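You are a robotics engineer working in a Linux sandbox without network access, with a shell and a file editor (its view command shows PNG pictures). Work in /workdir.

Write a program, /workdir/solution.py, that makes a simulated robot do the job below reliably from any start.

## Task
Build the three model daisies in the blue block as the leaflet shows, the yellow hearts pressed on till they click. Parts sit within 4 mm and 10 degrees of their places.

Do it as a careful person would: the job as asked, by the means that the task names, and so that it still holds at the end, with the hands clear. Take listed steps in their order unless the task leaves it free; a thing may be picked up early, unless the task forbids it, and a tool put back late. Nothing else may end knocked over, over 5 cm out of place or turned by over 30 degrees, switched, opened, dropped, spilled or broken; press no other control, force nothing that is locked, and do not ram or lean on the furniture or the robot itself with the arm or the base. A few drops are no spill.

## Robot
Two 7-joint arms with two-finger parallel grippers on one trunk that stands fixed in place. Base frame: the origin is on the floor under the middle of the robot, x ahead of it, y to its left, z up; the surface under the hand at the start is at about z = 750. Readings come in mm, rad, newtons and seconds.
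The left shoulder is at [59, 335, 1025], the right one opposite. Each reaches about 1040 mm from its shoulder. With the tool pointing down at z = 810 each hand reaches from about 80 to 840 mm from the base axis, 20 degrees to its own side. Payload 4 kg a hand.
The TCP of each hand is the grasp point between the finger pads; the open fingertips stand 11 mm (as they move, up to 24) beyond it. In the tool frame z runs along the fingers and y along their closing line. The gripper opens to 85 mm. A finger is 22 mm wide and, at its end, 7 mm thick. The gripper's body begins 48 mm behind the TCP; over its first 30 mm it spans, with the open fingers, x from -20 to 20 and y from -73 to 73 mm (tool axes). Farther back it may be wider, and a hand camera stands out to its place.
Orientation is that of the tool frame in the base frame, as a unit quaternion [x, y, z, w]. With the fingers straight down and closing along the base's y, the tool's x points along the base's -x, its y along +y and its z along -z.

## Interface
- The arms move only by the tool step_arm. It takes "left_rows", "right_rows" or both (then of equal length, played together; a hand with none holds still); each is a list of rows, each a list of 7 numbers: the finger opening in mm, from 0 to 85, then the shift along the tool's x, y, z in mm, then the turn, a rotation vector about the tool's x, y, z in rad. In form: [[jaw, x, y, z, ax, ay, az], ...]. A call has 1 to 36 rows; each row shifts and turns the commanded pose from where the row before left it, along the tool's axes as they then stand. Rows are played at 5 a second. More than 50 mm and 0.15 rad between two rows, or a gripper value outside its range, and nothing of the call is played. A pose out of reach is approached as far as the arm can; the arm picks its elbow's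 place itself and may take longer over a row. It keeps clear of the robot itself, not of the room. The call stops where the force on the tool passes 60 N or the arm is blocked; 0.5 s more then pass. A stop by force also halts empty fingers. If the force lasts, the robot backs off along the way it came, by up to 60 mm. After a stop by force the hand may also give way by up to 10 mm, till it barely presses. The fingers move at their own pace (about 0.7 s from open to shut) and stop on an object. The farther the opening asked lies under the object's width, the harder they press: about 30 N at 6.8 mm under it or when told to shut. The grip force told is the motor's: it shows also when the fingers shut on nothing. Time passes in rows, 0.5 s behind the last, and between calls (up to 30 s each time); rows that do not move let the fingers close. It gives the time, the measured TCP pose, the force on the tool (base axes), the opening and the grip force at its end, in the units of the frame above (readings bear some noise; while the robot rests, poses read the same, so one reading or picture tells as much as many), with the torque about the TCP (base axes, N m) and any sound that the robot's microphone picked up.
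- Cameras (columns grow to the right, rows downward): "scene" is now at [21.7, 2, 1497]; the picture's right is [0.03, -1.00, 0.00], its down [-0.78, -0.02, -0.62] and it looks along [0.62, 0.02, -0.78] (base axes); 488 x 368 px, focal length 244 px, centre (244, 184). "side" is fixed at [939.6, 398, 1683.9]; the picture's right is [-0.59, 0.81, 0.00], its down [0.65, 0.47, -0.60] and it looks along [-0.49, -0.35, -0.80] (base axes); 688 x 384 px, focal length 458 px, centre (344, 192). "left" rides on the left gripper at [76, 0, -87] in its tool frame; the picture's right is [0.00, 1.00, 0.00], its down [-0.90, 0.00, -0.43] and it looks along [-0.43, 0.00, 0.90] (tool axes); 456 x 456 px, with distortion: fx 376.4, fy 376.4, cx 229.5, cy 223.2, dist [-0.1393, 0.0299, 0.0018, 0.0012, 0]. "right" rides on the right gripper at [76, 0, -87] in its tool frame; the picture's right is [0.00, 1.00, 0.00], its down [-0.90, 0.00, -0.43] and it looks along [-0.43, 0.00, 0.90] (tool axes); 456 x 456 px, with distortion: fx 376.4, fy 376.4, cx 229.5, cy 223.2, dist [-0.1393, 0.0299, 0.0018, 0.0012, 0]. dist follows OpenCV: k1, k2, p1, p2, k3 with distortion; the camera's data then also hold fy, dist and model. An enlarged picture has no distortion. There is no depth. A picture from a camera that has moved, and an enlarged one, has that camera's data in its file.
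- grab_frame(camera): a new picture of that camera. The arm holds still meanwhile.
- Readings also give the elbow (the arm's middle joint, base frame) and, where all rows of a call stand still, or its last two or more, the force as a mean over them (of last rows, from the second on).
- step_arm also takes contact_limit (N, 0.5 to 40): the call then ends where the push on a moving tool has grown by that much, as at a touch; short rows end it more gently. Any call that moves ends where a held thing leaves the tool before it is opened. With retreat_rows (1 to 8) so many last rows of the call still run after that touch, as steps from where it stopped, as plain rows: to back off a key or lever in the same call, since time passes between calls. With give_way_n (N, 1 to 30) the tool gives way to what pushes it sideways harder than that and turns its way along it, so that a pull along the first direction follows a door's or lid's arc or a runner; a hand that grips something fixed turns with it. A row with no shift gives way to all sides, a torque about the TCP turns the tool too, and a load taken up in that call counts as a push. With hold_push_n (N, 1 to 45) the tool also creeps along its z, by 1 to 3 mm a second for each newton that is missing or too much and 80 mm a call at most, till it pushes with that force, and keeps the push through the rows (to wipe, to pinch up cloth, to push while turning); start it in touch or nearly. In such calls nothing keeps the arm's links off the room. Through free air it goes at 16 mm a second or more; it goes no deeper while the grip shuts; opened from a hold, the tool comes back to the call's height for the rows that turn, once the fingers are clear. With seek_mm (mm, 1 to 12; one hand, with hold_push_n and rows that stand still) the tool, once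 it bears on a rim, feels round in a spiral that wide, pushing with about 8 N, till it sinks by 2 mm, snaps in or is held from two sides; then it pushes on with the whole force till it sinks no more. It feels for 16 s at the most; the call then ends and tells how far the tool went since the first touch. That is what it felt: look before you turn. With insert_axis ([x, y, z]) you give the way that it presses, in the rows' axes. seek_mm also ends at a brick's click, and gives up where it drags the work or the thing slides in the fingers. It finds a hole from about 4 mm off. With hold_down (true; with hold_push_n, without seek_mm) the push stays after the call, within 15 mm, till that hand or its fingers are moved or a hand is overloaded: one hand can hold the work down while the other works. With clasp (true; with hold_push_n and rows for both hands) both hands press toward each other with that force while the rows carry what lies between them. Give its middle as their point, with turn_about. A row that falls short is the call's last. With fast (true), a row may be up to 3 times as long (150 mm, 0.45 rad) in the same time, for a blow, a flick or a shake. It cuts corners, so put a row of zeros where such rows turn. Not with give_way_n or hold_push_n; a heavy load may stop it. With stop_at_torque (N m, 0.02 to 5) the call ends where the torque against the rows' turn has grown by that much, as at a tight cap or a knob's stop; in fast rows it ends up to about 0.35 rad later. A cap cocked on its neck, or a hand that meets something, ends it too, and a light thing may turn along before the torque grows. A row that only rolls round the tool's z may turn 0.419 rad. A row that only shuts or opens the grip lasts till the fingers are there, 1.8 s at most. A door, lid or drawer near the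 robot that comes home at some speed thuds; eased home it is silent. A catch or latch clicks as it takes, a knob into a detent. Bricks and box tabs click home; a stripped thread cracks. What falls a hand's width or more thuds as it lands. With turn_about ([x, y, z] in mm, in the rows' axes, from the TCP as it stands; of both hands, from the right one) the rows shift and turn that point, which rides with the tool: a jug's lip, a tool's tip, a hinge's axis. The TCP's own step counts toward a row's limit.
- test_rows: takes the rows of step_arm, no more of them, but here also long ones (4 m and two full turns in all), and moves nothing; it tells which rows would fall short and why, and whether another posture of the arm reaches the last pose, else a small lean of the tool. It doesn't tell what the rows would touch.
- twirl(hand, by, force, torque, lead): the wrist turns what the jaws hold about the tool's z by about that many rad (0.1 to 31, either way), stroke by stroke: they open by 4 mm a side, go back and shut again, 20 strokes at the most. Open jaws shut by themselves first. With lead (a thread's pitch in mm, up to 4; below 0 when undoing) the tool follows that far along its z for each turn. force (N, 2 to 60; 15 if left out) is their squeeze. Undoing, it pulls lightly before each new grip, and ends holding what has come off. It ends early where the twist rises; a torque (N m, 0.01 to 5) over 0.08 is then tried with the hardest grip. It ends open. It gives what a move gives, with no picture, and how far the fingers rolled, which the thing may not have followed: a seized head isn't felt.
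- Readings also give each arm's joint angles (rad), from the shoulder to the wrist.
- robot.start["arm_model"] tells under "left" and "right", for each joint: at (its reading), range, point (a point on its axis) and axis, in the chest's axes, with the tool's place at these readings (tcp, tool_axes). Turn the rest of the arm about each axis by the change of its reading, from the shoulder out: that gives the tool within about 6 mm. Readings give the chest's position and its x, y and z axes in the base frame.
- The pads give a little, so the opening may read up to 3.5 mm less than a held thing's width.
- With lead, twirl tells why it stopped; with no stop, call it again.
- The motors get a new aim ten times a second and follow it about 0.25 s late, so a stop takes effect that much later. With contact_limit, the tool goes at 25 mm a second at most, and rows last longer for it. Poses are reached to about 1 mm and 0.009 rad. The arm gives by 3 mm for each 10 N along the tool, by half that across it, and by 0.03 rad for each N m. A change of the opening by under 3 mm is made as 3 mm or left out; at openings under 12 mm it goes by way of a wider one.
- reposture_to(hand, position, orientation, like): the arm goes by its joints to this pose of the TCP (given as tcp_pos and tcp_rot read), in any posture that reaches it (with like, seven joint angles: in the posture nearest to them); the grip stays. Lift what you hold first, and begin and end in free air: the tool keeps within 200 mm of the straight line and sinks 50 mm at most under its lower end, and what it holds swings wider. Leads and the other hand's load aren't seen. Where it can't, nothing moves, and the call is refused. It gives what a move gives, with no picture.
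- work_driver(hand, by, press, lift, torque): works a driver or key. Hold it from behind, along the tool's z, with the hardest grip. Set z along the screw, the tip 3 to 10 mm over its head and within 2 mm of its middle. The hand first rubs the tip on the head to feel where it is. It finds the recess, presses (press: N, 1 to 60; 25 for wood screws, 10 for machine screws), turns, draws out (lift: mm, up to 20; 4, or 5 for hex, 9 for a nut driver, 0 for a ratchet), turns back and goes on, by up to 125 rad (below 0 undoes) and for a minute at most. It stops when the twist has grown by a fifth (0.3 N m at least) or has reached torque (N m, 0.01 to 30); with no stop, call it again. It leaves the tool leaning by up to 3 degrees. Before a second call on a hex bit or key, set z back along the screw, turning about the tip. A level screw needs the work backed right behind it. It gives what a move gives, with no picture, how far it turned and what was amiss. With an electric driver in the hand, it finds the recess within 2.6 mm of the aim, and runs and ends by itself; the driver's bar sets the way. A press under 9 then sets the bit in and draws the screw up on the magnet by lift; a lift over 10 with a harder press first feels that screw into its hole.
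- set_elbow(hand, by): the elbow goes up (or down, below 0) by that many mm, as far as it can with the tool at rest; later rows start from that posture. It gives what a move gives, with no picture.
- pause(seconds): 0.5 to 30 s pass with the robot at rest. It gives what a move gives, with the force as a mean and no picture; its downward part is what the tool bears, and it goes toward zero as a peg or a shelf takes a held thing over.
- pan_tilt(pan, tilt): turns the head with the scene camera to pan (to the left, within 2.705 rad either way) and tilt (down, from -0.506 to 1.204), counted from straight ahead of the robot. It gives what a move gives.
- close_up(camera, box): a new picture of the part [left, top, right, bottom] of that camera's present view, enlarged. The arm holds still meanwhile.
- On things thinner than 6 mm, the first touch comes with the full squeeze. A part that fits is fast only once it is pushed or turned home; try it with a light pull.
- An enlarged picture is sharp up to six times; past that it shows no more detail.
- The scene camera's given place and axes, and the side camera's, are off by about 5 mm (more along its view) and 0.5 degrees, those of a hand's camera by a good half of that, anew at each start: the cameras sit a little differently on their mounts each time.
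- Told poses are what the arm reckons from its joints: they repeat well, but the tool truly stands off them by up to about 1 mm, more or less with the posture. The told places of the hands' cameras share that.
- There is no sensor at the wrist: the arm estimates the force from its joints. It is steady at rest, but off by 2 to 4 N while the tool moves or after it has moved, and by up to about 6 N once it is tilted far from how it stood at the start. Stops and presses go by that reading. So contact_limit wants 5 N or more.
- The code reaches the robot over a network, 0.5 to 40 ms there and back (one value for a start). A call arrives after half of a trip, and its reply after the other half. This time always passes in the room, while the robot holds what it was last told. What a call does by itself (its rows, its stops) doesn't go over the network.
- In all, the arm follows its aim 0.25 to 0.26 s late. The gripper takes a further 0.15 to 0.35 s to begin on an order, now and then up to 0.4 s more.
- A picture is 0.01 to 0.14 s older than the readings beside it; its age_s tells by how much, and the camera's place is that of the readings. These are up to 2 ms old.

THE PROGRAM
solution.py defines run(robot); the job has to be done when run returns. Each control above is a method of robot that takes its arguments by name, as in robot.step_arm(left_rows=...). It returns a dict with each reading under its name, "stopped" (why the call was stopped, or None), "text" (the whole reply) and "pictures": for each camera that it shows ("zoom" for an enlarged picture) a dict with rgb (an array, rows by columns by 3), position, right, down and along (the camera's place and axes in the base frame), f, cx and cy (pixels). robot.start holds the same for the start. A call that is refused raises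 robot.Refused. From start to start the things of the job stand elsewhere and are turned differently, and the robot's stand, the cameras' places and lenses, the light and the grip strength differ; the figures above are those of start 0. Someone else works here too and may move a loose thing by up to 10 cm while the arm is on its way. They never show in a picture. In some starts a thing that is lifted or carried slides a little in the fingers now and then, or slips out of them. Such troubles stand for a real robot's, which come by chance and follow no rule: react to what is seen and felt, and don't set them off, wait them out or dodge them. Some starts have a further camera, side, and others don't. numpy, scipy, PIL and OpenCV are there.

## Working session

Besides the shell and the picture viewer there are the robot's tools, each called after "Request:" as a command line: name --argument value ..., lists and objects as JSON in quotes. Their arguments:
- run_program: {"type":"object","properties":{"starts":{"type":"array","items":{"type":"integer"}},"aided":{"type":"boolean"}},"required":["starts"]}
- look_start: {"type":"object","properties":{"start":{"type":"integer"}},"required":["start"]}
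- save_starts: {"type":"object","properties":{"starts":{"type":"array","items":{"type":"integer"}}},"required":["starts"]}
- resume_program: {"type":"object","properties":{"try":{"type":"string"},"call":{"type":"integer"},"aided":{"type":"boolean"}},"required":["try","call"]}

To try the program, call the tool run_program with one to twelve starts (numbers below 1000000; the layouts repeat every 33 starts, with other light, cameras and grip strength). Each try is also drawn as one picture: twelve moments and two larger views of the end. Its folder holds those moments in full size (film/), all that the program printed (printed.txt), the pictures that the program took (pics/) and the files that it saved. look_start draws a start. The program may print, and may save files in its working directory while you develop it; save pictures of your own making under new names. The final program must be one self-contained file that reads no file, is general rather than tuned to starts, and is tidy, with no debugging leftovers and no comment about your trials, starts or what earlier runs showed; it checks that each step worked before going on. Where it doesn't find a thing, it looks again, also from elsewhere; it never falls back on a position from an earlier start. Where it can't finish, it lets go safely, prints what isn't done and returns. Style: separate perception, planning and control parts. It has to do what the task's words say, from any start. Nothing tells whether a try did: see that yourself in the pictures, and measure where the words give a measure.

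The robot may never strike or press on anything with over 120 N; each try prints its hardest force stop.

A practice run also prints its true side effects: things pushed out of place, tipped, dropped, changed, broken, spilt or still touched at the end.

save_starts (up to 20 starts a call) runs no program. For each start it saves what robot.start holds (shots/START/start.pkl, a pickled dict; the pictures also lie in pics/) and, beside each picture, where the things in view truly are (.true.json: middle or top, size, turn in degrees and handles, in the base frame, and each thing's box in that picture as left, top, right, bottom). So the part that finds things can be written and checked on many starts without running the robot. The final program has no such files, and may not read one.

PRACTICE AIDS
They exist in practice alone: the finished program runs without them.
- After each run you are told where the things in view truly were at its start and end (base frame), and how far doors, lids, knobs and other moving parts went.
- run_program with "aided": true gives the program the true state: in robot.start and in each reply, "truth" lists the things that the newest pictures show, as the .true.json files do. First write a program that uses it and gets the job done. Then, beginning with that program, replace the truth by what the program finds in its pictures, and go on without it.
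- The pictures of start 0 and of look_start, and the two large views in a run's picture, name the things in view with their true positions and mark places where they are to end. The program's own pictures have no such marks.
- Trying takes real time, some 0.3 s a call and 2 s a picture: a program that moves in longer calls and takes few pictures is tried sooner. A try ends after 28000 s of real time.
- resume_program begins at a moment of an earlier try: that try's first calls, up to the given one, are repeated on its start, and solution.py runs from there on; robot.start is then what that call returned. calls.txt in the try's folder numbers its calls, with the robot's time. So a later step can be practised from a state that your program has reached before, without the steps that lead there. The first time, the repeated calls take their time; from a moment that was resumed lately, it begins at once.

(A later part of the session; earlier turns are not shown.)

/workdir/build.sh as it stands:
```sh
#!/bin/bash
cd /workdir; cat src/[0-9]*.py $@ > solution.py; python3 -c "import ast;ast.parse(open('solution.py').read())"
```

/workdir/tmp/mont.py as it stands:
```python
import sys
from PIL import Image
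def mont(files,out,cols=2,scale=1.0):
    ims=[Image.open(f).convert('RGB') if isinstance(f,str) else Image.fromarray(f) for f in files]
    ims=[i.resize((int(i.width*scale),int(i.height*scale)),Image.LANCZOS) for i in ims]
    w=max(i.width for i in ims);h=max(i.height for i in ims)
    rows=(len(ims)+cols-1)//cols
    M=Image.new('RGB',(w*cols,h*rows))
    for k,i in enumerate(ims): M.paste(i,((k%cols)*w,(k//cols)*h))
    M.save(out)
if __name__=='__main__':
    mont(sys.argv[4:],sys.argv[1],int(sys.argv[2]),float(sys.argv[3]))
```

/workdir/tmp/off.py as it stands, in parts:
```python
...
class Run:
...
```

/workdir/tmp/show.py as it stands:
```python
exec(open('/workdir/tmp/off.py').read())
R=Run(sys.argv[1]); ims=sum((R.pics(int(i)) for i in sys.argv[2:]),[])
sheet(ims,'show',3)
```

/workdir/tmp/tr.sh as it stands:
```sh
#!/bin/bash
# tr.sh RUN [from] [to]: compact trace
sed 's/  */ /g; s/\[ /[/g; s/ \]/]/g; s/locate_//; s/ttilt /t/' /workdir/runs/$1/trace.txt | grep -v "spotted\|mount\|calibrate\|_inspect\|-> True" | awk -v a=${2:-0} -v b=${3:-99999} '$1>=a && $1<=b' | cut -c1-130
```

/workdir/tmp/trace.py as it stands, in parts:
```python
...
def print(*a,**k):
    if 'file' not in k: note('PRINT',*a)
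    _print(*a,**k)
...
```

View /workdir/start0/pics/000_scene.png

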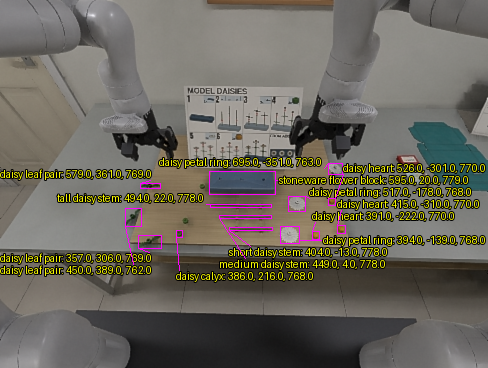

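```bash
cd /workdir; ./build.sh tmp/trace.py; nproc; free -g | head -2
```

```text
2
               total        used        free      shared  buff/cache   available
Mem:               3           0           3           0           0           3
```

Request:
run_program --starts '[0,16,4,6,9,14]' --aided true

```text
start 0: the program ran to its end; ended at 1219 s after 598 calls; force stops 0; side effects: none; picture: runs/014_start0/film.png
truly, at the start (base frame, mm): stoneware flower block middle [595.0, 20.0, 779.0], turned -90.0 degrees; short daisy stem middle [404.0, -13.0, 778.0], turned 0.0 degrees; daisy leaf pair middle [357.0, 306.0, 769.0], turned 123.0 degrees; daisy calyx middle [580.0, 167.0, 768.0], turned 132.0 degrees; daisy petal ring middle [394.0, -139.0, 768.0], turned 37.0 degrees; tall daisy stem middle [494.0, 22.0, 778.0], turned 0.0 degrees; daisy leaf pair middle [579.0, 361.0, 769.0], turned 94.0 degrees; daisy calyx middle [433.0, 204.0, 768.0], turned -144.0 degrees; daisy petal ring middle [517.0, -178.0, 768.0], turned -140.0 degrees; medium daisy stem middle [449.0, 4.0, 778.0], turned 0.0 degrees; daisy leaf pair middle [450.0, 389.0, 762.0], turned -33.0 degrees; daisy calyx middle [386.0, 216.0, 768.0], turned 109.0 degrees; daisy petal ring middle [695.0, -351.0, 763.0], turned 79.0 degrees; daisy heart middle [391.0, -222.0, 770.0], turned 10.0 degrees; daisy heart middle [415.0, -310.0, 770.0], turned -95.0 degrees; daisy heart middle [526.0, -301.0, 770.0], turned -57.0 degrees
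truly, at the end (base frame, mm): stoneware flower block middle [595.0, 20.0, 779.0], turned -90.0 degrees; short daisy stem middle [595.0, 100.0, 839.0], turned 46.0 degrees; daisy leaf pair middle [594.0, -60.0, 870.0], turned 93.0 degrees; daisy calyx middle [595.0, 100.0, 889.0], turned -23.0 degrees; daisy petal ring middle [595.0, -60.0, 935.0], turned -163.0 degrees; tall daisy stem middle [595.0, 21.0, 874.0], turned 29.0 degrees; daisy leaf pair middle [595.0, 100.0, 835.0], turned -90.0 degrees; daisy calyx middle [595.0, -60.0, 924.0], turned -40.0 degrees; daisy petal ring middle [595.0, 100.0, 900.0], turned 97.0 degrees; medium daisy stem middle [595.0, -60.0, 856.0], turned 49.0 degrees; daisy leaf pair middle [595.0, 21.0, 905.0], turned 89.0 degrees; daisy calyx middle [595.0, 20.0, 959.0], turned -27.0 degrees; daisy petal ring middle [595.0, 20.0, 970.0], turned 152.0 degrees; daisy heart middle [595.0, 100.0, 906.0], turned 51.0 degrees; daisy heart middle [595.0, 21.0, 976.0], turned -6.0 degrees; daisy heart middle [595.0, -60.0, 941.0], turned 75.0 degrees
Trying again: the tip of the short stem isn't where it was
All three daisies are built.

start 16: the program ran to its end; ended at 1465 s after 819 calls; force stops 0; side effects: dz calyx0 on the floor; picture: runs/014_start16/film.png
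truly, at the start (base frame, mm): stoneware flower block middle [545.0, -80.0, 779.0], turned -90.0 degrees; short daisy stem middle [354.0, -113.0, 778.0], turned 0.0 degrees; daisy leaf pair middle [314.0, 233.0, 769.0], turned 50.0 degrees; daisy calyx middle [448.0, 265.0, 768.0], turned 164.0 degrees; daisy petal ring middle [362.0, -291.0, 768.0], turned -113.0 degrees; tall daisy stem middle [444.0, -78.0, 778.0], turned 0.0 degrees; daisy leaf pair middle [316.0, 41.0, 769.0], turned -59.0 degrees; daisy calyx middle [360.0, 307.0, 755.0], turned 132.0 degrees; daisy petal ring middle [460.0, -265.0, 768.0], turned -90.0 degrees; medium daisy stem middle [399.0, -96.0, 778.0], turned 0.0 degrees; daisy leaf pair middle [571.0, 258.0, 769.0], turned 152.0 degrees; daisy calyx middle [514.0, 154.0, 768.0], turned -177.0 degrees; daisy petal ring middle [595.0, -381.0, 768.0], turned 34.0 degrees; daisy heart middle [384.0, -403.0, 770.0], turned -54.0 degrees; daisy heart middle [355.0, -215.0, 770.0], turned 116.0 degrees; daisy heart middle [498.0, -364.0, 770.0], turned 149.0 degrees
truly, at the end (base frame, mm): stoneware flower block middle [545.0, -80.0, 779.0], turned -90.0 degrees; short daisy stem middle [543.0, 1.0, 839.0], turned -40.0 degrees; daisy leaf pair middle [545.0, -80.0, 905.0], turned 90.0 degrees; daisy calyx middle [-667.0, 525.0, 8.0], turned -69.0 degrees; daisy petal ring middle [545.0, -160.0, 935.0], turned 12.0 degrees; tall daisy stem middle [545.0, -80.0, 874.0], turned 15.0 degrees; daisy leaf pair middle [543.0, 0.0, 836.0], turned 17.0 degrees; daisy calyx middle [545.0, -160.0, 924.0], turned 20.0 degrees; daisy petal ring middle [425.0, 75.0, 768.0], turned 84.0 degrees; medium daisy stem middle [545.0, -160.0, 856.0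], turned 13.0 degrees; daisy leaf pair middle [546.0, -160.0, 870.0], turned -92.0 degrees; daisy calyx middle [371.0, 0.0, 771.0], turned 157.0 degrees; daisy petal ring middle [595.0, -381.0, 768.0], turned 34.0 degrees; daisy heart middle [384.0, -403.0, 770.0], turned -54.0 degrees; daisy heart middle [545.0, -160.0, 941.0], turned -106.0 degrees; daisy heart middle [498.0, -364.0, 770.0], turned 149.0 degrees
Trying again: the calyx isn't in the left hand
no calyx is to be found
Trying again: the petal ring has shifted in the fingers
Trying again: the petal ring has shifted in the fingers
Trying again: the tip of the short stem isn't where it was
Trying again: the tip of the short stem isn't where it was
Trying again: the tip of the short stem isn't where it was
Trying again: the tip of the short stem isn't where it was
Trying again: the petal ring isn't where it was
Trying again: the tip of the short stem isn't where it was
Trying again: the tip of the short stem isn't where it was
Not done: the daisy with the tall stem, from the calyx on.
Not done: the daisy with the short stem, from the petal ring on.

start 4: the program ran to its end; ended at 1140 s after 641 calls; force stops 0; side effects: none; picture: runs/014_start4/film.png
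truly, at the start (base frame, mm): stoneware flower block middle [545.0, -80.0, 779.0], turned -90.0 degrees; short daisy stem middle [354.0, -113.0, 778.0], turned 0.0 degrees; daisy leaf pair middle [586.0, 135.0, 769.0], turned 118.0 degrees; daisy calyx middle [421.0, 281.0, 755.0], turned -155.0 degrees; daisy petal ring middle [376.0, -356.0, 768.0], turned -178.0 degrees; tall daisy stem middle [444.0, -78.0, 778.0], turned 0.0 degrees; daisy leaf pair middle [427.0, 103.0, 769.0], turned -70.0 degrees; daisy calyx middle [329.0, 262.0, 768.0], turned -120.0 degrees; daisy petal ring middle [463.0, -437.0, 766.0], turned -98.0 degrees; medium daisy stem middle [399.0, -96.0, 778.0], turned 0.0 degrees; daisy leaf pair middle [326.0, 29.0, 769.0], turned 145.0 degrees; daisy calyx middle [543.0, 243.0, 768.0], turned -59.0 degrees; daisy petal ring middle [609.0, -347.0, 768.0], turned -55.0 degrees; daisy heart middle [306.0, -216.0, 770.0], turned 79.0 degrees; daisy heart middle [379.0, -467.0, 758.0], turned -49.0 degrees; daisy heart middle [402.0, -297.0, 770.0], turned -29.0 degrees
truly, at the end (base frame, mm): stoneware flower block middle [545.0, -80.0, 779.0], turned -90.0 degrees; short daisy stem middle [545.0, 0.0, 839.0], turned 34.0 degrees; daisy leaf pair middle [546.0, -159.0, 871.0], turned 90.0 degrees; daisy calyx middle [421.0, 281.0, 755.0], turned -155.0 degrees; daisy petal ring middle [546.0, -159.0, 935.0], turned -69.0 degrees; tall daisy stem middle [545.0, -80.0, 874.0], turned 15.0 degrees; daisy leaf pair middle [545.0, 0.0, 835.0], turned 88.0 degrees; daisy calyx middle [546.0, -159.0, 924.0], turned 63.0 degrees; daisy petal ring middle [463.0, -437.0, 766.0], turned -98.0 degrees; medium daisy stem middle [545.0, -159.0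, 856.0], turned 13.0 degrees; daisy leaf pair middle [546.0, -80.0, 905.0], turned 90.0 degrees; daisy calyx middle [545.0, 0.0, 889.0], turned 23.0 degrees; daisy petal ring middle [545.0, 0.0, 900.0], turned -157.0 degrees; daisy heart middle [546.0, -159.0, 941.0], turned 5.0 degrees; daisy heart middle [379.0, -467.0, 758.0], turned -49.0 degrees; daisy heart middle [545.0, 0.0, 906.0], turned -2.0 degrees
Trying again: there is no way to take the calyx
Trying again: there is no way to take the calyx
Trying again: there is no way to take the calyx
Trying again: there is no way to take the calyx
Trying again: there is no way to take the calyx
Trying again: there is no way to take the calyx
Trying again: there is no way to take the calyx
Trying again: there is no way to take the calyx
Trying again: there is no way to take the calyx
Trying again: there is no way to take the calyx
Not done: the daisy with the tall stem, from the calyx on.

start 6: the program ran to its end; ended at 1144 s after 630 calls; force stops 0; side effects: none; picture: runs/014_start6/film.png
truly, at the start (base frame, mm): stoneware flower block middle [495.0, 70.0, 779.0], turned -90.0 degrees; short daisy stem middle [304.0, 37.0, 778.0], turned 0.0 degrees; daisy leaf pair middle [524.0, 372.0, 769.0], turned 67.0 degrees; daisy calyx middle [447.0, 359.0, 768.0], turned 34.0 degrees; daisy petal ring middle [390.0, -193.0, 768.0], turned 9.0 degrees; tall daisy stem middle [394.0, 72.0, 778.0], turned 0.0 degrees; daisy leaf pair middle [283.0, 277.0, 769.0], turned 5.0 degrees; daisy calyx middle [386.0, 388.0, 768.0], turned -35.0 degrees; daisy petal ring middle [410.0, -115.0, 768.0], turned -90.0 degrees; medium daisy stem middle [349.0, 54.0, 778.0], turned 0.0 degrees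; daisy leaf pair middle [300.0, 171.0, 769.0], turned -169.0 degrees; daisy calyx middle [416.0, 490.0, 755.0], turned -130.0 degrees; daisy petal ring middle [528.0, -201.0, 768.0], turned 21.0 degrees; daisy heart middle [289.0, -173.0, 770.0], turned -90.0 degrees; daisy heart middle [468.0, -270.0, 770.0], turned 179.0 degrees; daisy heart middle [280.0, -324.0, 760.0], turned 11.0 degrees
truly, at the end (base frame, mm): stoneware flower block middle [495.0, 70.0, 779.0], turned -90.0 degrees; short daisy stem middle [495.0, 150.0, 839.0], turned 89.0 degrees; daisy leaf pair middle [524.0, 372.0, 769.0], turned 67.0 degrees; daisy calyx middle [495.0, 150.0, 889.0], turned 8.0 degrees; daisy petal ring middle [390.0, -193.0, 768.0], turned 9.0 degrees; tall daisy stem middle [495.0, 70.0, 874.0], turned 38.0 degrees; daisy leaf pair middle [495.0, 70.0, 905.0], turned 93.0 degrees; daisy calyx middle [495.0, 70.0, 959.0], turned -59.0 degrees; daisy petal ring middle [495.0, 150.0, 900.0], turned 142.0 degrees; medium daisy stem middle [495.0, -10.0, 856.0], turned 60.0 degrees; daisy leaf pair middle [495.0, 150.0, 835.0], turned -89.0 degrees; daisy calyx middle [416.0, 490.0, 755.0], turned -130.0 degrees; daisy petal ring middle [495.0, 70.0, 970.0], turned 124.0 degrees; daisy heart middle [495.0, 70.0, 976.0], turned -9.0 degrees; daisy heart middle [495.0, 150.0, 906.0], turned -143.0 degrees; daisy heart middle [280.0, -324.0, 760.0], turned 11.0 degrees
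Trying again: the leaf pair isn't where it was
Trying again: there is no way to take the heart
Trying again: there is no way to take the heart
Not done: the daisy with the medium stem, from the leaf pair on.

start 9: the program ran to its end; ended at 1169 s after 588 calls; force stops 0; side effects: none; picture: runs/014_start9/film.png
truly, at the start (base frame, mm): stoneware flower block middle [495.0, -80.0, 779.0], turned -90.0 degrees; short daisy stem middle [304.0, -114.0, 778.0], turned 0.0 degrees; daisy leaf pair middle [439.0, 158.0, 769.0], turned -29.0 degrees; daisy calyx middle [580.0, 164.0, 768.0], turned 158.0 degrees; daisy petal ring middle [290.0, -257.0, 768.0], turned 35.0 degrees; tall daisy stem middle [394.0, -78.0, 778.0], turned 0.0 degrees; daisy leaf pair middle [443.0, 258.0, 769.0], turned -75.0 degrees; daisy calyx middle [238.0, 51.0, 758.0], turned -108.0 degrees; daisy petal ring middle [388.0, -235.0, 768.0], turned -170.0 degrees; medium daisy stem middle [349.0, -96.0, 778.0], turned 0.0 degrees; daisy leaf pair middle [502.0, 166.0, 769.0], turned 90.0 degrees; daisy calyx middle [375.0, 67.0, 768.0], turned -117.0 degrees; daisy petal ring middle [499.0, -408.0, 768.0], turned 163.0 degrees; daisy heart middle [420.0, -305.0, 770.0], turned -29.0 degrees; daisy heart middle [435.0, -372.0, 770.0], turned -88.0 degrees; daisy heart middle [468.0, -321.0, 770.0], turned 84.0 degrees
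truly, at the end (base frame, mm): stoneware flower block middle [495.0, -80.0, 779.0], turned -90.0 degrees; short daisy stem middle [495.0, 0.0, 839.0], turned 34.0 degrees; daisy leaf pair middle [495.0, 0.0, 835.0], turned 86.0 degrees; daisy calyx middle [496.0, -161.0, 924.0], turned -97.0 degrees; daisy petal ring middle [496.0, -161.0, 935.0], turned 159.0 degrees; tall daisy stem middle [491.0, -80.0, 874.0], turned 15.0 degrees; daisy leaf pair middle [490.0, -80.0, 905.0], turned -90.0 degrees; daisy calyx middle [395.0, 0.0, 771.0], turned 60.0 degrees; daisy petal ring middle [495.0, 0.0, 900.0], turned 59.0 degrees; medium daisy stem middle [495.0, -161.0, 856.0], turned 15.0 degrees; daisy leaf pair middle [496.0, -161.0, 870.0], turned 90.0 degrees; daisy calyx middle [496.0, 0.0, 889.0], turned 51.0 degrees; daisy petal ring middle [499.0, -408.0, 768.0], turned 163.0 degrees; daisy heart middle [495.0, 0.0, 906.0], turned 160.0 degrees; daisy heart middle [435.0, -372.0, 770.0], turned -88.0 degrees; daisy heart middle [495.0, -161.0, 941.0], turned 129.0 degrees
Not done: the daisy with the tall stem, from the calyx on.

start 14: the program ran to its end; ended at 1548 s after 832 calls; force stops 0; side effects: none; picture: runs/014_start14/film.png
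truly, at the start (base frame, mm): stoneware flower block middle [645.0, 20.0, 779.0], turned -90.0 degrees; short daisy stem middle [454.0, -13.0, 778.0], turned 0.0 degrees; daisy leaf pair middle [439.0, 359.0, 769.0], turned -131.0 degrees; daisy calyx middle [718.0, 255.0, 768.0], turned 102.0 degrees; daisy petal ring middle [524.0, -154.0, 768.0], turned -175.0 degrees; tall daisy stem middle [544.0, 22.0, 778.0], turned 0.0 degrees; daisy leaf pair middle [584.0, 291.0, 769.0], turned 173.0 degrees; daisy calyx middle [458.0, 236.0, 768.0], turned 4.0 degrees; daisy petal ring middle [618.0, -314.0, 768.0], turned 123.0 degrees; medium daisy stem middle [499.0, 4.0, 778.0], turned 0.0 degrees; daisy leaf pair middle [420.0, 128.0, 769.0], turned -48.0 degrees; daisy calyx middle [501.0, 211.0, 768.0], turned 168.0 degrees; daisy petal ring middle [666.0, -157.0, 768.0], turned -114.0 degrees; daisy heart middle [460.0, -279.0, 770.0], turned -163.0 degrees; daisy heart middle [540.0, -321.0, 770.0], turned 113.0 degrees; daisy heart middle [406.0, -138.0, 770.0], turned 60.0 degrees
truly, at the end (base frame, mm): stoneware flower block middle [645.0, 20.0, 779.0], turned -90.0 degrees; short daisy stem middle [645.0, 100.0, 839.0], turned 29.0 degrees; daisy leaf pair middle [645.0, 19.0, 905.0], turned -90.0 degrees; daisy calyx middle [645.0, -60.0, 924.0], turned 68.0 degrees; daisy petal ring middle [645.0, 19.0, 970.0], turned 158.0 degrees; tall daisy stem middle [645.0, 20.0, 874.0], turned 3.0 degrees; daisy leaf pair middle [645.0, -60.0, 870.0], turned -177.0 degrees; daisy calyx middle [645.0, 19.0, 959.0], turned -114.0 degrees; daisy petal ring middle [618.0, -314.0, 768.0], turned 123.0 degrees; medium daisy stem middle [645.0, -60.0, 856.0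], turned -40.0 degrees; daisy leaf pair middle [645.0, 100.0, 835.0], turned 90.0 degrees; daisy calyx middle [645.0, 100.0, 889.0], turned 72.0 degrees; daisy petal ring middle [645.0, 100.0, 900.0], turned 142.0 degrees; daisy heart middle [469.0, 91.0, 770.0], turned 97.0 degrees; daisy heart middle [645.0, 20.0, 976.0], turned 83.0 degrees; daisy heart middle [645.0, 100.0, 906.0], turned 101.0 degrees
Trying again: the tip of the medium stem isn't where it was
Trying again: the tip of the medium stem isn't where it was
Trying again: the tip of the medium stem isn't where it was
Trying again: the tip of the medium stem isn't where it was
Trying again: the tip of the medium stem isn't where it was
Trying again: the tip of the medium stem isn't where it was
Trying again: the tip of the medium stem isn't where it was
Trying again: the tip of the medium stem isn't where it was
Trying again: there is no way to take the heart
Trying again: the tip of the medium stem isn't where it was
Not done: the daisy with the medium stem, from the heart on.
```

```bash
cd /workdir; tmp/tr.sh 014_start16 | grep -n "add \|PRINT\|TEXT" | head -60
```

```text
3: 37.6 add short short stem #27
15: 89.8 add medium medium stem #56
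26: 148.0 add tall tall stem #86
38: 219.4 add short leaf pair #119
50: 278.6 add medium leaf pair #147
69: 373.5 add tall leaf pair #194
81: 437.6 add short calyx #224
93: 488.9 add medium calyx #253
100: 518.5 TEXT ['heard: thud', 'stopped (left hand): the held thing left the tool; the commanded pose is now the measured one']
101: 523.1 TEXT ['heard: thud, thud']
102: 523.1 PRINT Trying again: the calyx isn't in the left hand
116: 588.4 add tall calyx #307
123: 662.7 PRINT no calyx is to be found
124: 662.7 add short petal ring #370
132: 696.5 PRINT Trying again: the petal ring has shifted in the fingers
145: 749.3 TEXT ['heard: thud']
161: 791.5 PRINT Trying again: the petal ring has shifted in the fingers
175: 852.0 PRINT Trying again: the tip of the short stem isn't where it was
188: 907.8 PRINT Trying again: the tip of the short stem isn't where it was
201: 969.3 PRINT Trying again: the tip of the short stem isn't where it was
214:1032.2 PRINT Trying again: the tip of the short stem isn't where it was
222:1077.6 PRINT Trying again: the petal ring isn't where it was
233:1115.4 PRINT Trying again: the tip of the short stem isn't where it was
246:1169.4 PRINT Trying again: the tip of the short stem isn't where it was
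247:1169.4 add medium petal ring #676
263:1243.0 add medium heart #721
272:1290.9 TEXT ['heard: snap']
290:1464.5 PRINT Not done: the daisy with the tall stem, from the calyx on.
291:1464.5 PRINT Not done: the daisy with the short stem, from the petal ring on.
```

```bash
cd /workdir; tmp/tr.sh 014_start0 | sed -n '/add short calyx/,/add medium calyx/p;/add tall heart/,$p' | head -120
```

```text
 494.0 add short calyx #241
 504.5 part s 0.99 0.97 d [-0.6 -3.1 0.] turn 22.5 tilt 0.0 | err [0.9 0.9 -0.5] t0 [46]
 504.5 pick calyx@[580.9 167.9 767.5] left cost 3.0 tilt 24 
 515.7 relocate s 1.14 d [-1.3 -0.9 0.] turn 0.0 tilt 0.0 | err [-0.4 -0.1 -0.5] t0 [47]
 521.7 width 18.0
 523.5 load s 0.98 d [0. 0.1 0.] turn 0.1 tilt 0.2 | err [-0.7 -0.1 -0.2] t0 [48]
 523.5 fit left short 
 527.9 load s 0.87 d [0. 0. 0.] turn 0.1 tilt 0.6 | err [0.5 0.6 -0.7] t1 [49]
 527.9 stem s 0.07 NONE [50]
 527.9 PRINT Trying again: the tip of the short stem isn't where it was
 527.9 recover 
 527.9 set_down left 
 532.9 load s 1.00 d [-0. 0. 0.] turn 0.2 tilt 0.3 | err [-0.1 0.3 -0.7] t1 [51]
 538.9 survey 
 553.4 part s 1.00 0.99 d [0.9 -2.6 0.] turn 44.4 tilt 0.0 | err [-0.6 -0.6 -0.5] t0 [52]
 553.4 pick calyx@[425.4 88.4 767.5] right cost 2.3 tilt 33 
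 569.0 relocate s 1.15 d [0.1 1.3 0.] turn 0.0 tilt 0.0 | err [-0.5 0.8 -0.5] t0 [53]
 575.1 width 16.8
 576.8 load s 0.87 d [-0.3 0.5 -0.1] turn 0.1 tilt 0.0 | err [-0. 0.5 -0.2] t0 [54]
 576.8 fit right short 
 582.2 load s 0.85 d [-0. 0. 0.] turn 0.1 tilt 1.0 | err [-0.1 -0.1 0.] t1 [55]
 582.2 stem s 0.84 d [-0.3 -1.2 0.] turn 0.8 tilt 0.4 [56]
 590.7 feel TOUCH off [1.2 0.9 9.6] F [-1.2 1.8 1.3]
 593.9 confirm short 
 609.4 fitted s 0.86 d [-0.4 0.4 -1.2] turn 1.5 tilt 1.5 | err [0.2 0.4 -1.2] t0 [57]
 609.4 add medium calyx #301
1032.9 add tall heart #517
1038.7 part s 0.94 0.93 d [1.5 5.1 0.] turn 151.1 tilt 0.0 | err [-0.3 -0.5 0.] t0 [100]
1038.7 pick heart@[414.7 -310.5 770.] left cost 2.0 tilt 33 
1052.3 relocate s 0.98 d [0. 0.6 0.] turn 0.0 tilt 0.0 | err [-0.3 0. 0.] t0 [101]
1058.8 width 20.9
1060.5 load s 0.98 d [-0.2 -0.2 -0.] turn 0.1 tilt 0.2 | err [-0.7 0. 1.] t0 [102]
1060.5 fit left tall 
1067.3 load s 0.98 d [-0. 0. 0.] turn 0.0 tilt 2.1 | err [0.7 -0.4 0.9] t2 [103]
1067.3 stem s 0.67 d [0.3 -0.4 -0.] turn 0.2 tilt 2.4 [104]
1074.5 feel TOUCH off [1. -0.9 11.3] F [-0.4 -1.4 1.]
1077.5 confirm tall 
1092.7 fitted s 0.93 d [-0.3 -0.8 -0.9] turn 2.2 tilt 0.7 | err [-0.2 -0. -1.6] t2 [105]
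1092.7 press tall 
1105.2 push [0.6 -0.8 5.8] F [0. 1. 7.5]
1106.7 TEXT ['heard: snap']
1106.7 push [1.8 -0.8 8.7] F [-0.7 0.7 10.9]
1108.8 true_up short #558
1129.9 fitted s 0.94 d [-0.9 0.2 -1.9] turn 2.1 tilt 1.6 | err [-0.2 0.5 -1.4] t0 [106]
1129.9 true_up medium #566
1149.4 fitted s 0.94 d [-0. -0. -1.6] turn 1.7 tilt 1.7 | err [-0.7 0.4 -1.1] t0 [107]
1149.4 true_up tall #572
1170.2 fitted s 0.92 d [-0.4 0.4 -2.2] turn 2.4 tilt 0.4 | err [0.5 0.4 -1.8] t2 [108]
1170.2 grip heart@[602.5 19.4 976.3] left cost 3.0 tilt 33 38.00 
1178.3 relocate s 0.99 d [0.1 -0.1 0.] turn 0.0 tilt 2.2 | err [0.6 0.3 0.3] t2 [109]
1184.5 width 20.9
1211.7 fitted s 0.93 d [-0. 1. -2.] turn 2.3 tilt 2.3 | err [-0.5 -0.1 -1.5] t0 [110]
1219.1 PRINT All three daisies are built.
```

```bash
cd /workdir; tmp/tr.sh 014_start16 488 1080; 
```

```text
 488.9 fitted s 0.91 d [-0.9 0.4 -1.1] turn 0.8 tilt 1.1 | err [0.1 -0.1 -1.1] t0 [45]
 488.9 add medium calyx #253
 496.7 part s 0.95 0.94 d [-4. -3.5 0.] turn 149.5 tilt 0.0 | err [-0.5 0.5 -0.5] t0 [46]
 496.7 pick calyx@[447.5 265.5 767.5] left cost 1.7 tilt 33 
 500.5 relocate s 1.14 d [0.7 -0.6 0.] turn 0.0 tilt 0.0 | err [0.2 -0. -0.5] t0 [47]
 506.7 width 16.8
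 508.4 load s 0.89 d [0. 0.8 -0.1] turn 0.1 tilt 0.4 | err [0.7 -0.2 -0.2] t0 [48]
 508.4 fit left medium 
 518.5 TEXT ['heard: thud', 'stopped (left hand): the held thing left the tool; the commanded pose is now the measured one']
 523.1 TEXT ['heard: thud, thud']
 523.1 PRINT Trying again: the calyx isn't in the left hand
 523.1 recover 
 523.1 survey 
 539.4 part s 1.01 1.01 d [2.8 0.8 -12.] turn 172.1 tilt 0.0 | err [-0.3 -1. 0.5] t0 [49]
 539.4 pick calyx@[359.7 306. 755.5] left cost 1.7 tilt 33 
 548.2 relocate s 1.14 d [0.4 0.7 0.] turn 0.0 tilt 0.0 | err [0.1 -0.3 0.5] t0 [50]
 554.4 width 17.9
 556.1 load s 0.83 d [-0.1 0.1 -0.] turn 0.0 tilt 0.2 | err [-0.1 -0.5 0.1] t0 [51]
 556.1 fit left medium 
 561.9 load s 0.88 d [-0.3 -0.1 0.] turn 0.1 tilt 1.5 | err [0.2 -0.7 0.6] t1 [52]
 561.9 stem s 0.86 d [0.1 -1.7 -0.] turn 0.5 tilt 1.8 [53]
 570.8 feel TOUCH off [1.3 0.1 10.4] F [0.5 -0.8 -0.2]
 574.2 confirm medium 
 588.4 fitted s 0.87 d [0.4 0.2 -0.9] turn 1.7 tilt 3.1 | err [0.4 -0.4 -1.] t2 [54]
 588.4 add tall calyx #307
 588.4 survey 
 598.6 survey 
 623.0 survey 
 628.5 survey 
 631.7 survey 
 655.0 survey 
 662.7 PRINT no calyx is to be found
 662.7 add short petal ring #370
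 671.1 part s 1.07 1.07 d [3.5 -3.4 -0.] turn 87.9 tilt 0.0 | err [0.5 1.6 -0.] t0 [55]
 671.1 pick petal ring@[460.5 -263.4 768.] left cost 3.1 tilt 33 
 685.9 relocate s 1.01 d [-0.2 -2. 0.] turn 0.0 tilt 0.0 | err [0.3 -0.4 -0.] t0 [56]
 691.6 width 10.5
 693.3 load s 0.51 0.52 d [-0.6 -0.1 0.] turn 0.3 tilt 0.4 | err [-0.1 -0.4 -0.3] t0 [57]
 693.3 fit left short 
 696.5 load s 0.35 0.47 d [0.2 -0.1 -0.] turn 0.0 tilt 1.0 | err [0.5 -0.6 -0.4] t1 [58]
 696.5 PRINT Trying again: the petal ring has shifted in the fingers
 696.5 recover 
 696.5 set_down left 
 700.0 load s 0.44 0.51 d [0.2 -0.8 0.] turn 0.1 tilt 0.2 | err [-0.2 -0.9 -0.7] t0 [59]
 706.2 survey 
 721.1 part s 1.04 1.04 d [0.9 -2.5 0.] turn 3.5 tilt 0.0 | err [-0.1 -1.5 0.] t0 [60]
 721.1 pick petal ring@[423.9 14.5 768.] left cost 3.9 tilt 33 
 728.7 relocate s 1.04 d [-0. 0.7 0.] turn 0.0 tilt 0.0 | err [-0.1 -0.7 0.] t0 [61]
 734.8 width 10.5
 736.5 load s 0.47 0.49 d [0.2 0.4 0.] turn 0.3 tilt 0.4 | err [-0.1 -0.2 -0.5] t0 [62]
 736.5 fit left short 
 742.1 load s 0.38 0.46 d [0.2 -0.1 -0.] turn 0.1 tilt 1.1 | err [0.2 -0.7 -0.8] t1 [63]
 742.1 stem s 0.94 d [0.8 -0.1 -0.] turn 0.4 tilt 0.9 [64]
 749.3 TEXT ['heard: thud']
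 749.3 feel TOUCH off [1.6 -1.1 16.8] F [-0.3 -0.5 0.3]
 752.5 feel TOUCH off [1.5 -1.2 16.8] F [0. 0.1 -0.1]
 755.7 feel TOUCH off [1.6 -1.3 16.7] F [0.7 0.6 -0.7]
 758.8 feel TOUCH off [1.4 -1.7 16.6] F [-0.7 -0.1 0.6]
 762.0 feel TOUCH off [0.6 -0.8 16.6] F [-1.5 0.3 -1.1]
 765.2 feel TOUCH off [1.3 -0.6 16.6] F [-0.1 -0.2 -0.2]
 768.5 feel TOUCH off [1.4 -1. 16.9] F [-1.6 0.1 0.]
 771.6 feel TOUCH off [0.4 -0.9 16.8] F [0.1 0.6 -0.3]
 775.0 feel TOUCH off [0.4 -0.7 16.6] F [-0.4 0.2 0.3]
 778.1 feel TOUCH off [1. -0.8 16.5] F [0.2 -0.4 -0.5]
 781.4 feel TOUCH off [0.8 -0.8 16.8] F [0. -0.7 -0.1]
 784.7 feel TOUCH off [0.1 -0.9 16.8] F [0.7 -0.8 -1.]
 788.0 feel TOUCH off [1.3 -1.1 16.4] F [-1.7 0.7 -0.8]
 788.0 -> False
 791.5 load s 0.19 0.30 d [-2.1 0. 0.2] turn 0.0 tilt 0.9 | err [-0.1 -0.2 -2.5] t62 [65]
 791.5 PRINT Trying again: the petal ring has shifted in the fingers
 791.5 recover 
 791.5 set_down left 
 796.2 load s 0.11 0.36 d [-4.9 -9. 2.] turn 42.8 tilt 42.9 | err [-4.2 -7.4 -0.8] t61 [66]
 798.0 feel TOUCH off [-0.1 -0.7 5.7] F [1.2 -0.5 0.6]
 801.2 survey 
 823.7 part s 1.02 1.01 d [1.2 0.7 -0.] turn 33.3 tilt 0.0 | err [0.2 1.7 -0.] t0 [67]
 823.7 pick petal ring@[412.2 -1.3 768.] left cost 3.3 tilt 33 
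 838.8 relocate s 1.03 d [-0.2 -2.4 0.] turn 0.0 tilt 0.0 | err [-0. -0.7 -0.] t0 [68]
 844.5 width 10.5
 846.2 load s 0.48 0.50 d [0.2 0.4 0.] turn 0.2 tilt 0.4 | err [0.2 -0.4 -0.9] t0 [69]
 846.2 fit left short 
 852.0 load s 0.44 0.48 d [-0.3 0.2 0.] turn 0.2 tilt 1.2 | err [-0.2 -0.6 -0.5] t1 [70]
 852.0 stem s 0.31 NONE [71]
 852.0 PRINT Trying again: the tip of the short stem isn't where it was
 852.0 recover 
 852.0 set_down left 
 857.5 load s 0.58 0.60 d [0.1 -0.3 -0.] turn 0.3 tilt 0.4 | err [0.8 -0.1 -0.9] t1 [72]
 863.6 survey 
 877.7 part s 1.04 1.04 d [1.6 -1.9 0.] turn 7.9 tilt 0.0 | err [0.6 -0.9 0.] t0 [73]
 877.7 pick petal ring@[424.6 74.1 768.] right cost 3.3 tilt 33 
 895.9 relocate s 1.03 d [-0.8 1.5 0.] turn 0.0 tilt 0.0 | err [-0.2 0.5 0.] t0 [74]
 902.0 width 10.5
 903.8 load s 0.40 0.43 d [-0.1 0.1 -0.] turn 0.2 tilt 0.4 | err [0.3 0.7 -0.3] t0 [75]
 903.8 fit right short 
 907.8 load s 0.50 0.54 d [-1. 0.1 0.1] turn 0.2 tilt 1.2 | err [-1.1 0.8 -0.4] t1 [76]
 907.8 stem s 0.34 NONE [77]
 907.8 PRINT Trying again: the tip of the short stem isn't where it was
 907.8 recover 
 907.8 set_down right 
 911.5 load s 0.45 0.52 d [0.2 -0.1 -0.] turn 0.2 tilt 0.1 | err [0.4 0.7 0.] t1 [78]
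 917.5 survey 
 936.6 part s 1.01 1.00 d [0.8 -2.1 0.] turn 8.9 tilt 0.0 | err [0.8 -1.1 0.] t0 [79]
 936.6 pick petal ring@[425.8 72.9 768.] right cost 3.9 tilt 33 
 955.9 relocate s 1.02 d [-0.1 2.5 0.] turn 0.0 tilt 0.0 | err [0.7 1.3 0.] t0 [80]
 961.5 width 9.8
 963.2 load s 0.47 0.49 d [0.3 -0.4 0.] turn 0.2 tilt 0.3 | err [-0.4 0. 0.1] t0 [81]
 963.2 fit right short 
 969.3 load s 0.51 0.52 d [-0. 0. -0.] turn 0.2 tilt 1.3 | err [-0.4 0.8 -0.4] t1 [82]
 969.3 stem s 0.19 NONE [83]
 969.3 PRINT Trying again: the tip of the short stem isn't where it was
 969.3 recover 
 969.3 set_down right 
 972.4 load s 0.47 0.52 d [0.4 0.1 -0.] turn 0.2 tilt 0.1 | err [0.2 0.5 -1.2] t1 [84]
 978.5 survey 
 999.5 part s 1.04 1.03 d [1.6 -2.3 0.] turn 2.1 tilt 0.0 | err [0.6 -1.3 0.] t0 [85]
 999.5 pick petal ring@[422.6 70.7 768.] right cost 3.5 tilt 33 
1017.3 relocate s 1.03 d [-0.4 2.3 0.] turn 0.0 tilt 0.0 | err [0.2 1. 0.] t0 [86]
1023.2 width 10.5
1025.0 load s 0.35 0.43 d [0.9 -0.9 0.1] turn 0.1 tilt 0.4 | err [1.3 0.2 -0.9] t0 [87]
1025.0 fit right short 
1032.2 load s 0.49 0.49 d [-0.2 -0.4 -0.] turn 0.2 tilt 1.0 | err [-0.3 0.5 -1.4] t1 [88]
1032.2 stem s 0.23 NONE [89]
1032.2 PRINT Trying again: the tip of the short stem isn't where it was
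1032.2 recover 
1032.2 set_down right 
1035.0 load s 0.48 0.52 d [0.5 -0. -0.] turn 0.1 tilt 0.6 | err [0.4 0.9 -1.3] t1 [90]
1041.0 survey 
1060.6 part s 1.04 1.04 d [1.6 -1.5 0.] turn 8.5 tilt 0.0 | err [0.6 -1.5 0.] t0 [91]
1060.6 pick petal ring@[425.6 73.5 768.] right cost 3.3 tilt 33 
1077.6 relocate s -0.04 NONE [92]
1077.6 PRINT Trying again: the petal ring isn't where it was
1077.6 recover 
1077.6 survey 
```

```bash
cd /workdir; python3 tmp/show.py 014_start0 50 56 49
```

```text
(no output)
```

View /workdir/tmp/show.png

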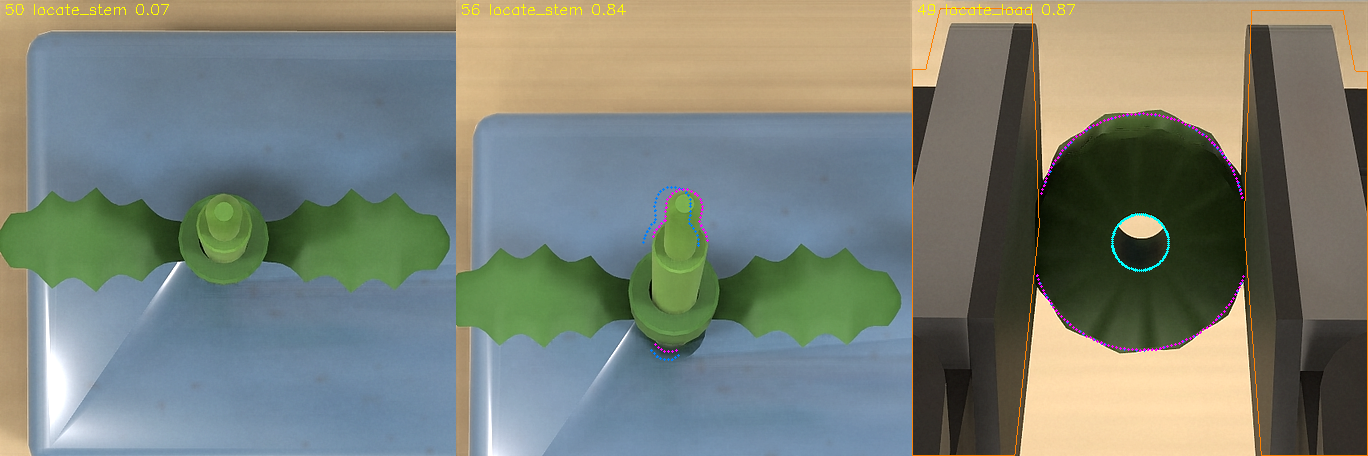

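```bash
cd /workdir; cat > tmp/t2.py <<'E'
exec(open('/workdir/tmp/off.py').read())
R=Run(sys.argv[1]); a,b=map(float,sys.argv[2:4]); names=sys.argv[4:]
for l in R.log:
    if a<=l['clock']<=b: print('%.1f'%l['clock'],l['side'][0],l['ctx'][-1] if l['ctx'] else '',l['rows'],l['pose'][:3,3].round(1),'z',l['pose'][:3,2],'F',l['force'])
last=None
for r in R.rec:
    if a<=r['clock']<=b and r['truth']:
        s=' | '.join(f"{t['name'].split()[-1]} {np.array(t['centre'])} t{t['tilt']}" for t in r['truth'] if any(n in t['name'] for n in names))
        if s!=last: print('%.1f'%r['clock'],r['tag'],s)
        last=s
E
python3 tmp/t2.py 014_start16 506 524 calyx; python3 tmp/t2.py 014_start16 740 753 calyx ring; python3 tmp/t2.py 014_start16 790 792 calyx ring short; python3 tmp/show.py 014_start16 57 58 63 64 65 71
```

```text
506.7 l grip 3 [448.5 259.8 789. ] z [ 0.    0.54 -0.84] F [ 2.2 -0.7  0.2]
508.4 l pick 6 [447.7 260.1 834. ] z [ 0.    0.54 -0.84] F [1.7 0.3 0. ]
513.6 l line_up 17 [ 349.8  550.5 1089.7] z [-0. -0. -1.] F [ 0.  -0.6 -0.7]
514.8 l line_up 3 [ 349.8  550.4 1089.7] z [ 0. -0. -1.] F [-0.1 -0.5 -0.8]
516.0 l line_up 4 [ 348.6  548.6 1091.8] z [ 0. -0. -1.] F [-0.3  0.7  0.2]
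523.1 l line_up 20 [ 501.9 -171.   984.5] z [ 0.5   0.14 -0.85] F [-0.3  0.1 -1.4]
508.4 check_load calyx [447. 266. 813.] t0 | calyx [360. 307. 755.] t0 | calyx [545.   0. 889.] t0
742.1 l line_up 22 [496.9   0.  952.1] z [ 0.55  0.01 -0.84] F [-0.5 -0.1 -0.4]
744.5 l slide_home 7 [542.2  -1.1 952.2] z [ 0.54  0.02 -0.84] F [-1.6 -0.3 -1.8]
745.1 l slide_home 1 [542.2  -1.  949. ] z [ 0.54  0.02 -0.84] F [-1.   0.6 -0.9]
745.9 l slide_home 1 [542.   -0.5 945.8] z [ 0.54  0.02 -0.84] F [-0.9  0.1 -0.3]
746.6 l slide_home 1 [542.1  -0.9 943.6] z [ 0.54  0.02 -0.84] F [-1.6  0.1 -0.9]
749.3 l slide_home 15 [543.4  -1.6 932.2] z [ 0.55  0.01 -0.84] F [-0.3 -0.5  0.3]
750.8 l slide_home 5 [543.7  -0.7 934. ] z [ 0.54  0.01 -0.84] F [-0.5 -0.5 -2. ]
752.5 l slide_home 10 [544.1  -1.3 932.2] z [ 0.54  0.   -0.84] F [ 0.   0.1 -0.1]
742.1 check_load calyx [-667.  525.    8.] t90 | ring [ 362. -291.  768.] t0 | calyx [ 550. -159.  924.] t2 | ring [501.   1. 928.] t1 | calyx [545.   0. 889.] t0 | ring [ 595. -381.  768.] t0
791.5 l line_up 6 [497.   -0.4 952.2] z [ 0.54  0.01 -0.84] F [-0.9  0.5 -1.1]
791.5 check_load stem [543.   1. 839.] t2 | calyx [-667.  525.    8.] t90 | ring [ 362. -291.  768.] t0 | calyx [ 551. -159.  924.] t2 | ring [499.   0. 930.] t62 | calyx [371.   0. 771.] t90 | ring [ 595. -381.  768.] t0
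```

View /workdir/tmp/show.png

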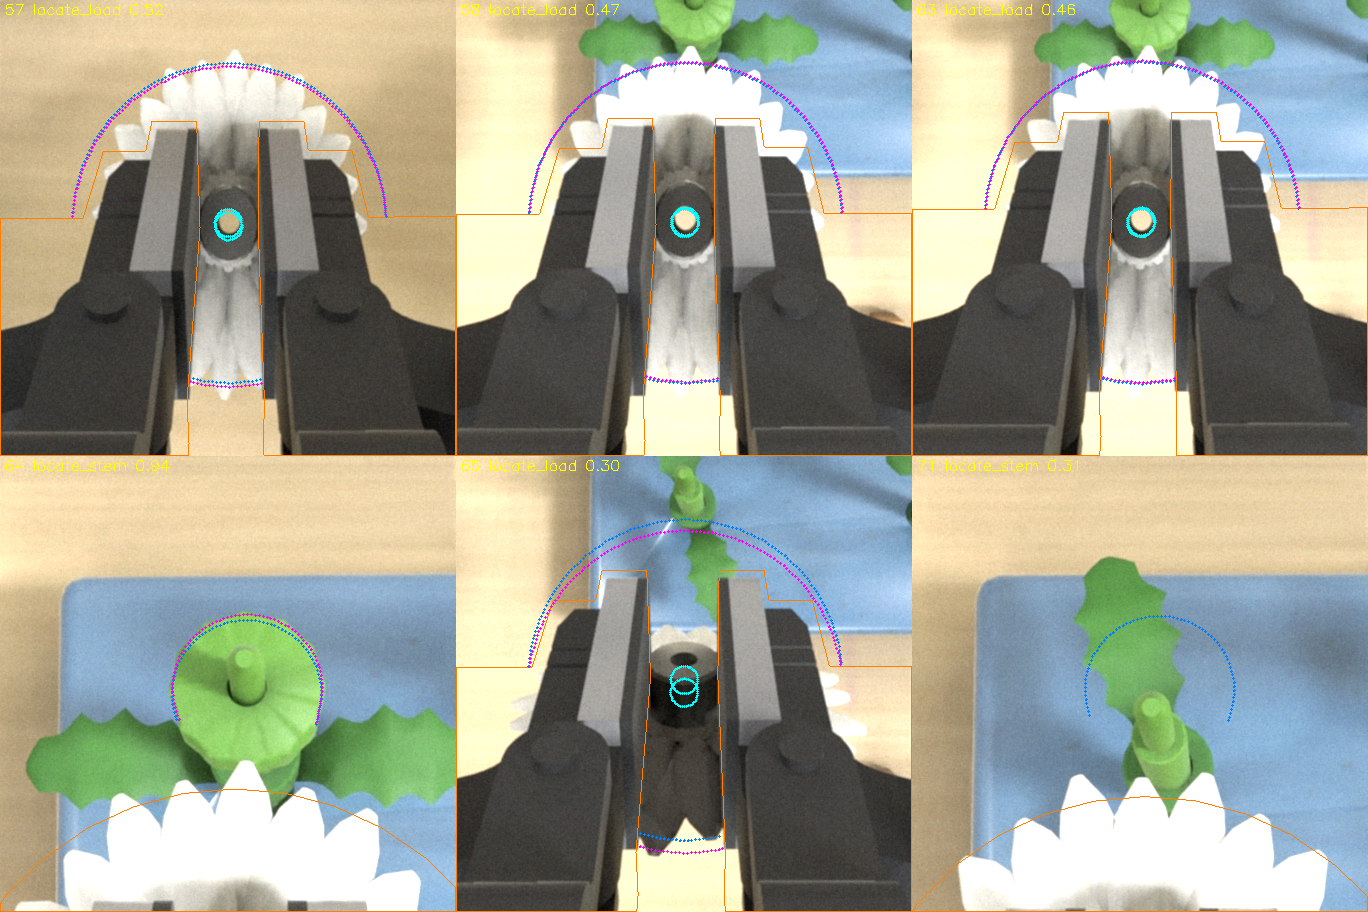

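```bash
cd /workdir; tmp/tr.sh 014_start14 | sed -n '/add medium petal/,/add tall petal/p;/add medium heart/,/recover/p' | head -70; python3 tmp/t2.py 014_start14 0 1600 leaf | grep -v "^[0-9.]* [lr] " | grep -o "^[0-9.]* [a-z_]*\|pair \[6[45][0-9]. *-[56][^|]*" | paste - - | head -3; cat tmp/hist.py
```

```text
 717.2 add medium petal ring #365
 724.0 part s 1.05 1.04 d [2.7 -1. 0.] turn 114.7 tilt 0.0 | err [-1.3 -0. 0.] t0 [67]
 724.0 pick petal ring@[522.7 -154. 768.] left cost 2.2 tilt 33 
 735.1 relocate s 1.04 d [1.4 -0. 0.] turn 0.0 tilt 0.0 | err [0.2 -0. 0.] t0 [68]
 741.4 width 10.4
 743.1 load s 0.45 0.50 d [-0.3 0. -0.] turn 0.2 tilt 0.3 | err [-0.1 0. 0.1] t0 [69]
 743.1 fit left medium 
 745.9 load s 0.29 0.46 d [3.2 2.2 -6.1] turn 1.2 tilt 1.6 | err [2.5 2.1 -6.6] t0 [70]
 745.9 stem s 0.94 d [0.8 1.2 -0.] turn 0.6 tilt 0.8 [71]
 753.3 feel TOUCH off [0.7 -0.8 18.2] F [0. 0.3 0.]
 756.6 feel TOUCH off [0.9 -1.3 18.] F [0. 0.6 -0.2]
 760.1 feel TOUCH off [0.8 -1.2 18.] F [-0.2 1.1 -1.3]
 763.6 feel TOUCH off [0.5 -1.6 17.2] F [0.9 1.9 -3.]
 767.2 feel TOUCH off [1.3 -0.8 17.2] F [1.1 1.2 -0.6]
 770.6 feel TOUCH off [0.3 -1.4 17.2] F [1.1 2.4 -1.]
 774.1 feel TOUCH off [0.8 -1. 17.3] F [0.5 0.5 -1.2]
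 777.6 feel TOUCH off [1.2 -0.9 17.4] F [0.1 -0.4 -1.5]
 781.3 feel TOUCH off [1.6 -0.8 16.9] F [1.5 0.5 -1.3]
 784.6 feel TOUCH off [0.9 -1.3 16.] F [0.1 0.9 -1.7]
 787.9 confirm medium 
 802.3 fitted s 0.53 d [8. 5.5 -7.8] turn 8.4 tilt 9.1 | err [9.1 -155.1 27.7] t0 [72]
 802.3 add tall petal ring #412
 950.5 add medium heart #488
 964.0 part s 0.96 0.96 d [-0.8 -2.4 0.] turn 48.4 tilt 0.0 | err [-0.8 0.6 0.] t0 [86]
 964.0 pick heart@[459.2 -278.4 770.] right cost 2.2 tilt 33 
 969.8 relocate s 0.98 d [0.2 -0.7 0.] turn 0.0 tilt 0.0 | err [-0.7 -0.1 0.] t0 [87]
 976.0 width 21.9
 977.8 load s 0.97 d [-0.1 0.1 -0.] turn 0.1 tilt 0.2 | err [-1. -0. -0.2] t0 [88]
 977.8 fit right medium 
 980.7 load s 0.97 d [0. -0. -0.] turn 0.0 tilt 3.9 | err [-0.2 0. -0.5] t4 [89]
 980.7 stem s 0.28 NONE [90]
 980.7 PRINT Trying again: the tip of the medium stem isn't where it was
 980.7 recover 
12.5 calibrate	244.6 check_load
254.7 check_load	276.2 check_fitted
317.6 check_load	323.4 check_load
exec(open('/workdir/tmp/off.py').read())
R=Run(sys.argv[1]); last={}
for r in R.rec:
    for t in r['truth'] or []:
        c=np.array(t['centre'])
        if 'block' in t['name']: key='block'; val=np.r_[c[:2],t['yaw']]
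        elif 'leaf' in t['name'] and c[2]>825 and min(abs(c[2]-z) for z in (835,870,905))<2 and r['ctx'][-2:-1]!=('line_up',): key='leaf%d'%round((c[2]-835)/35); val=np.r_[0,0,t['yaw']%180]
        else: continue
        if key not in last or np.abs(val-last[key]).max()>=2: print('%.0f'%r['clock'],r['ctx'][1:2],key,val,end=' ; '); last[key]=val
print()
```

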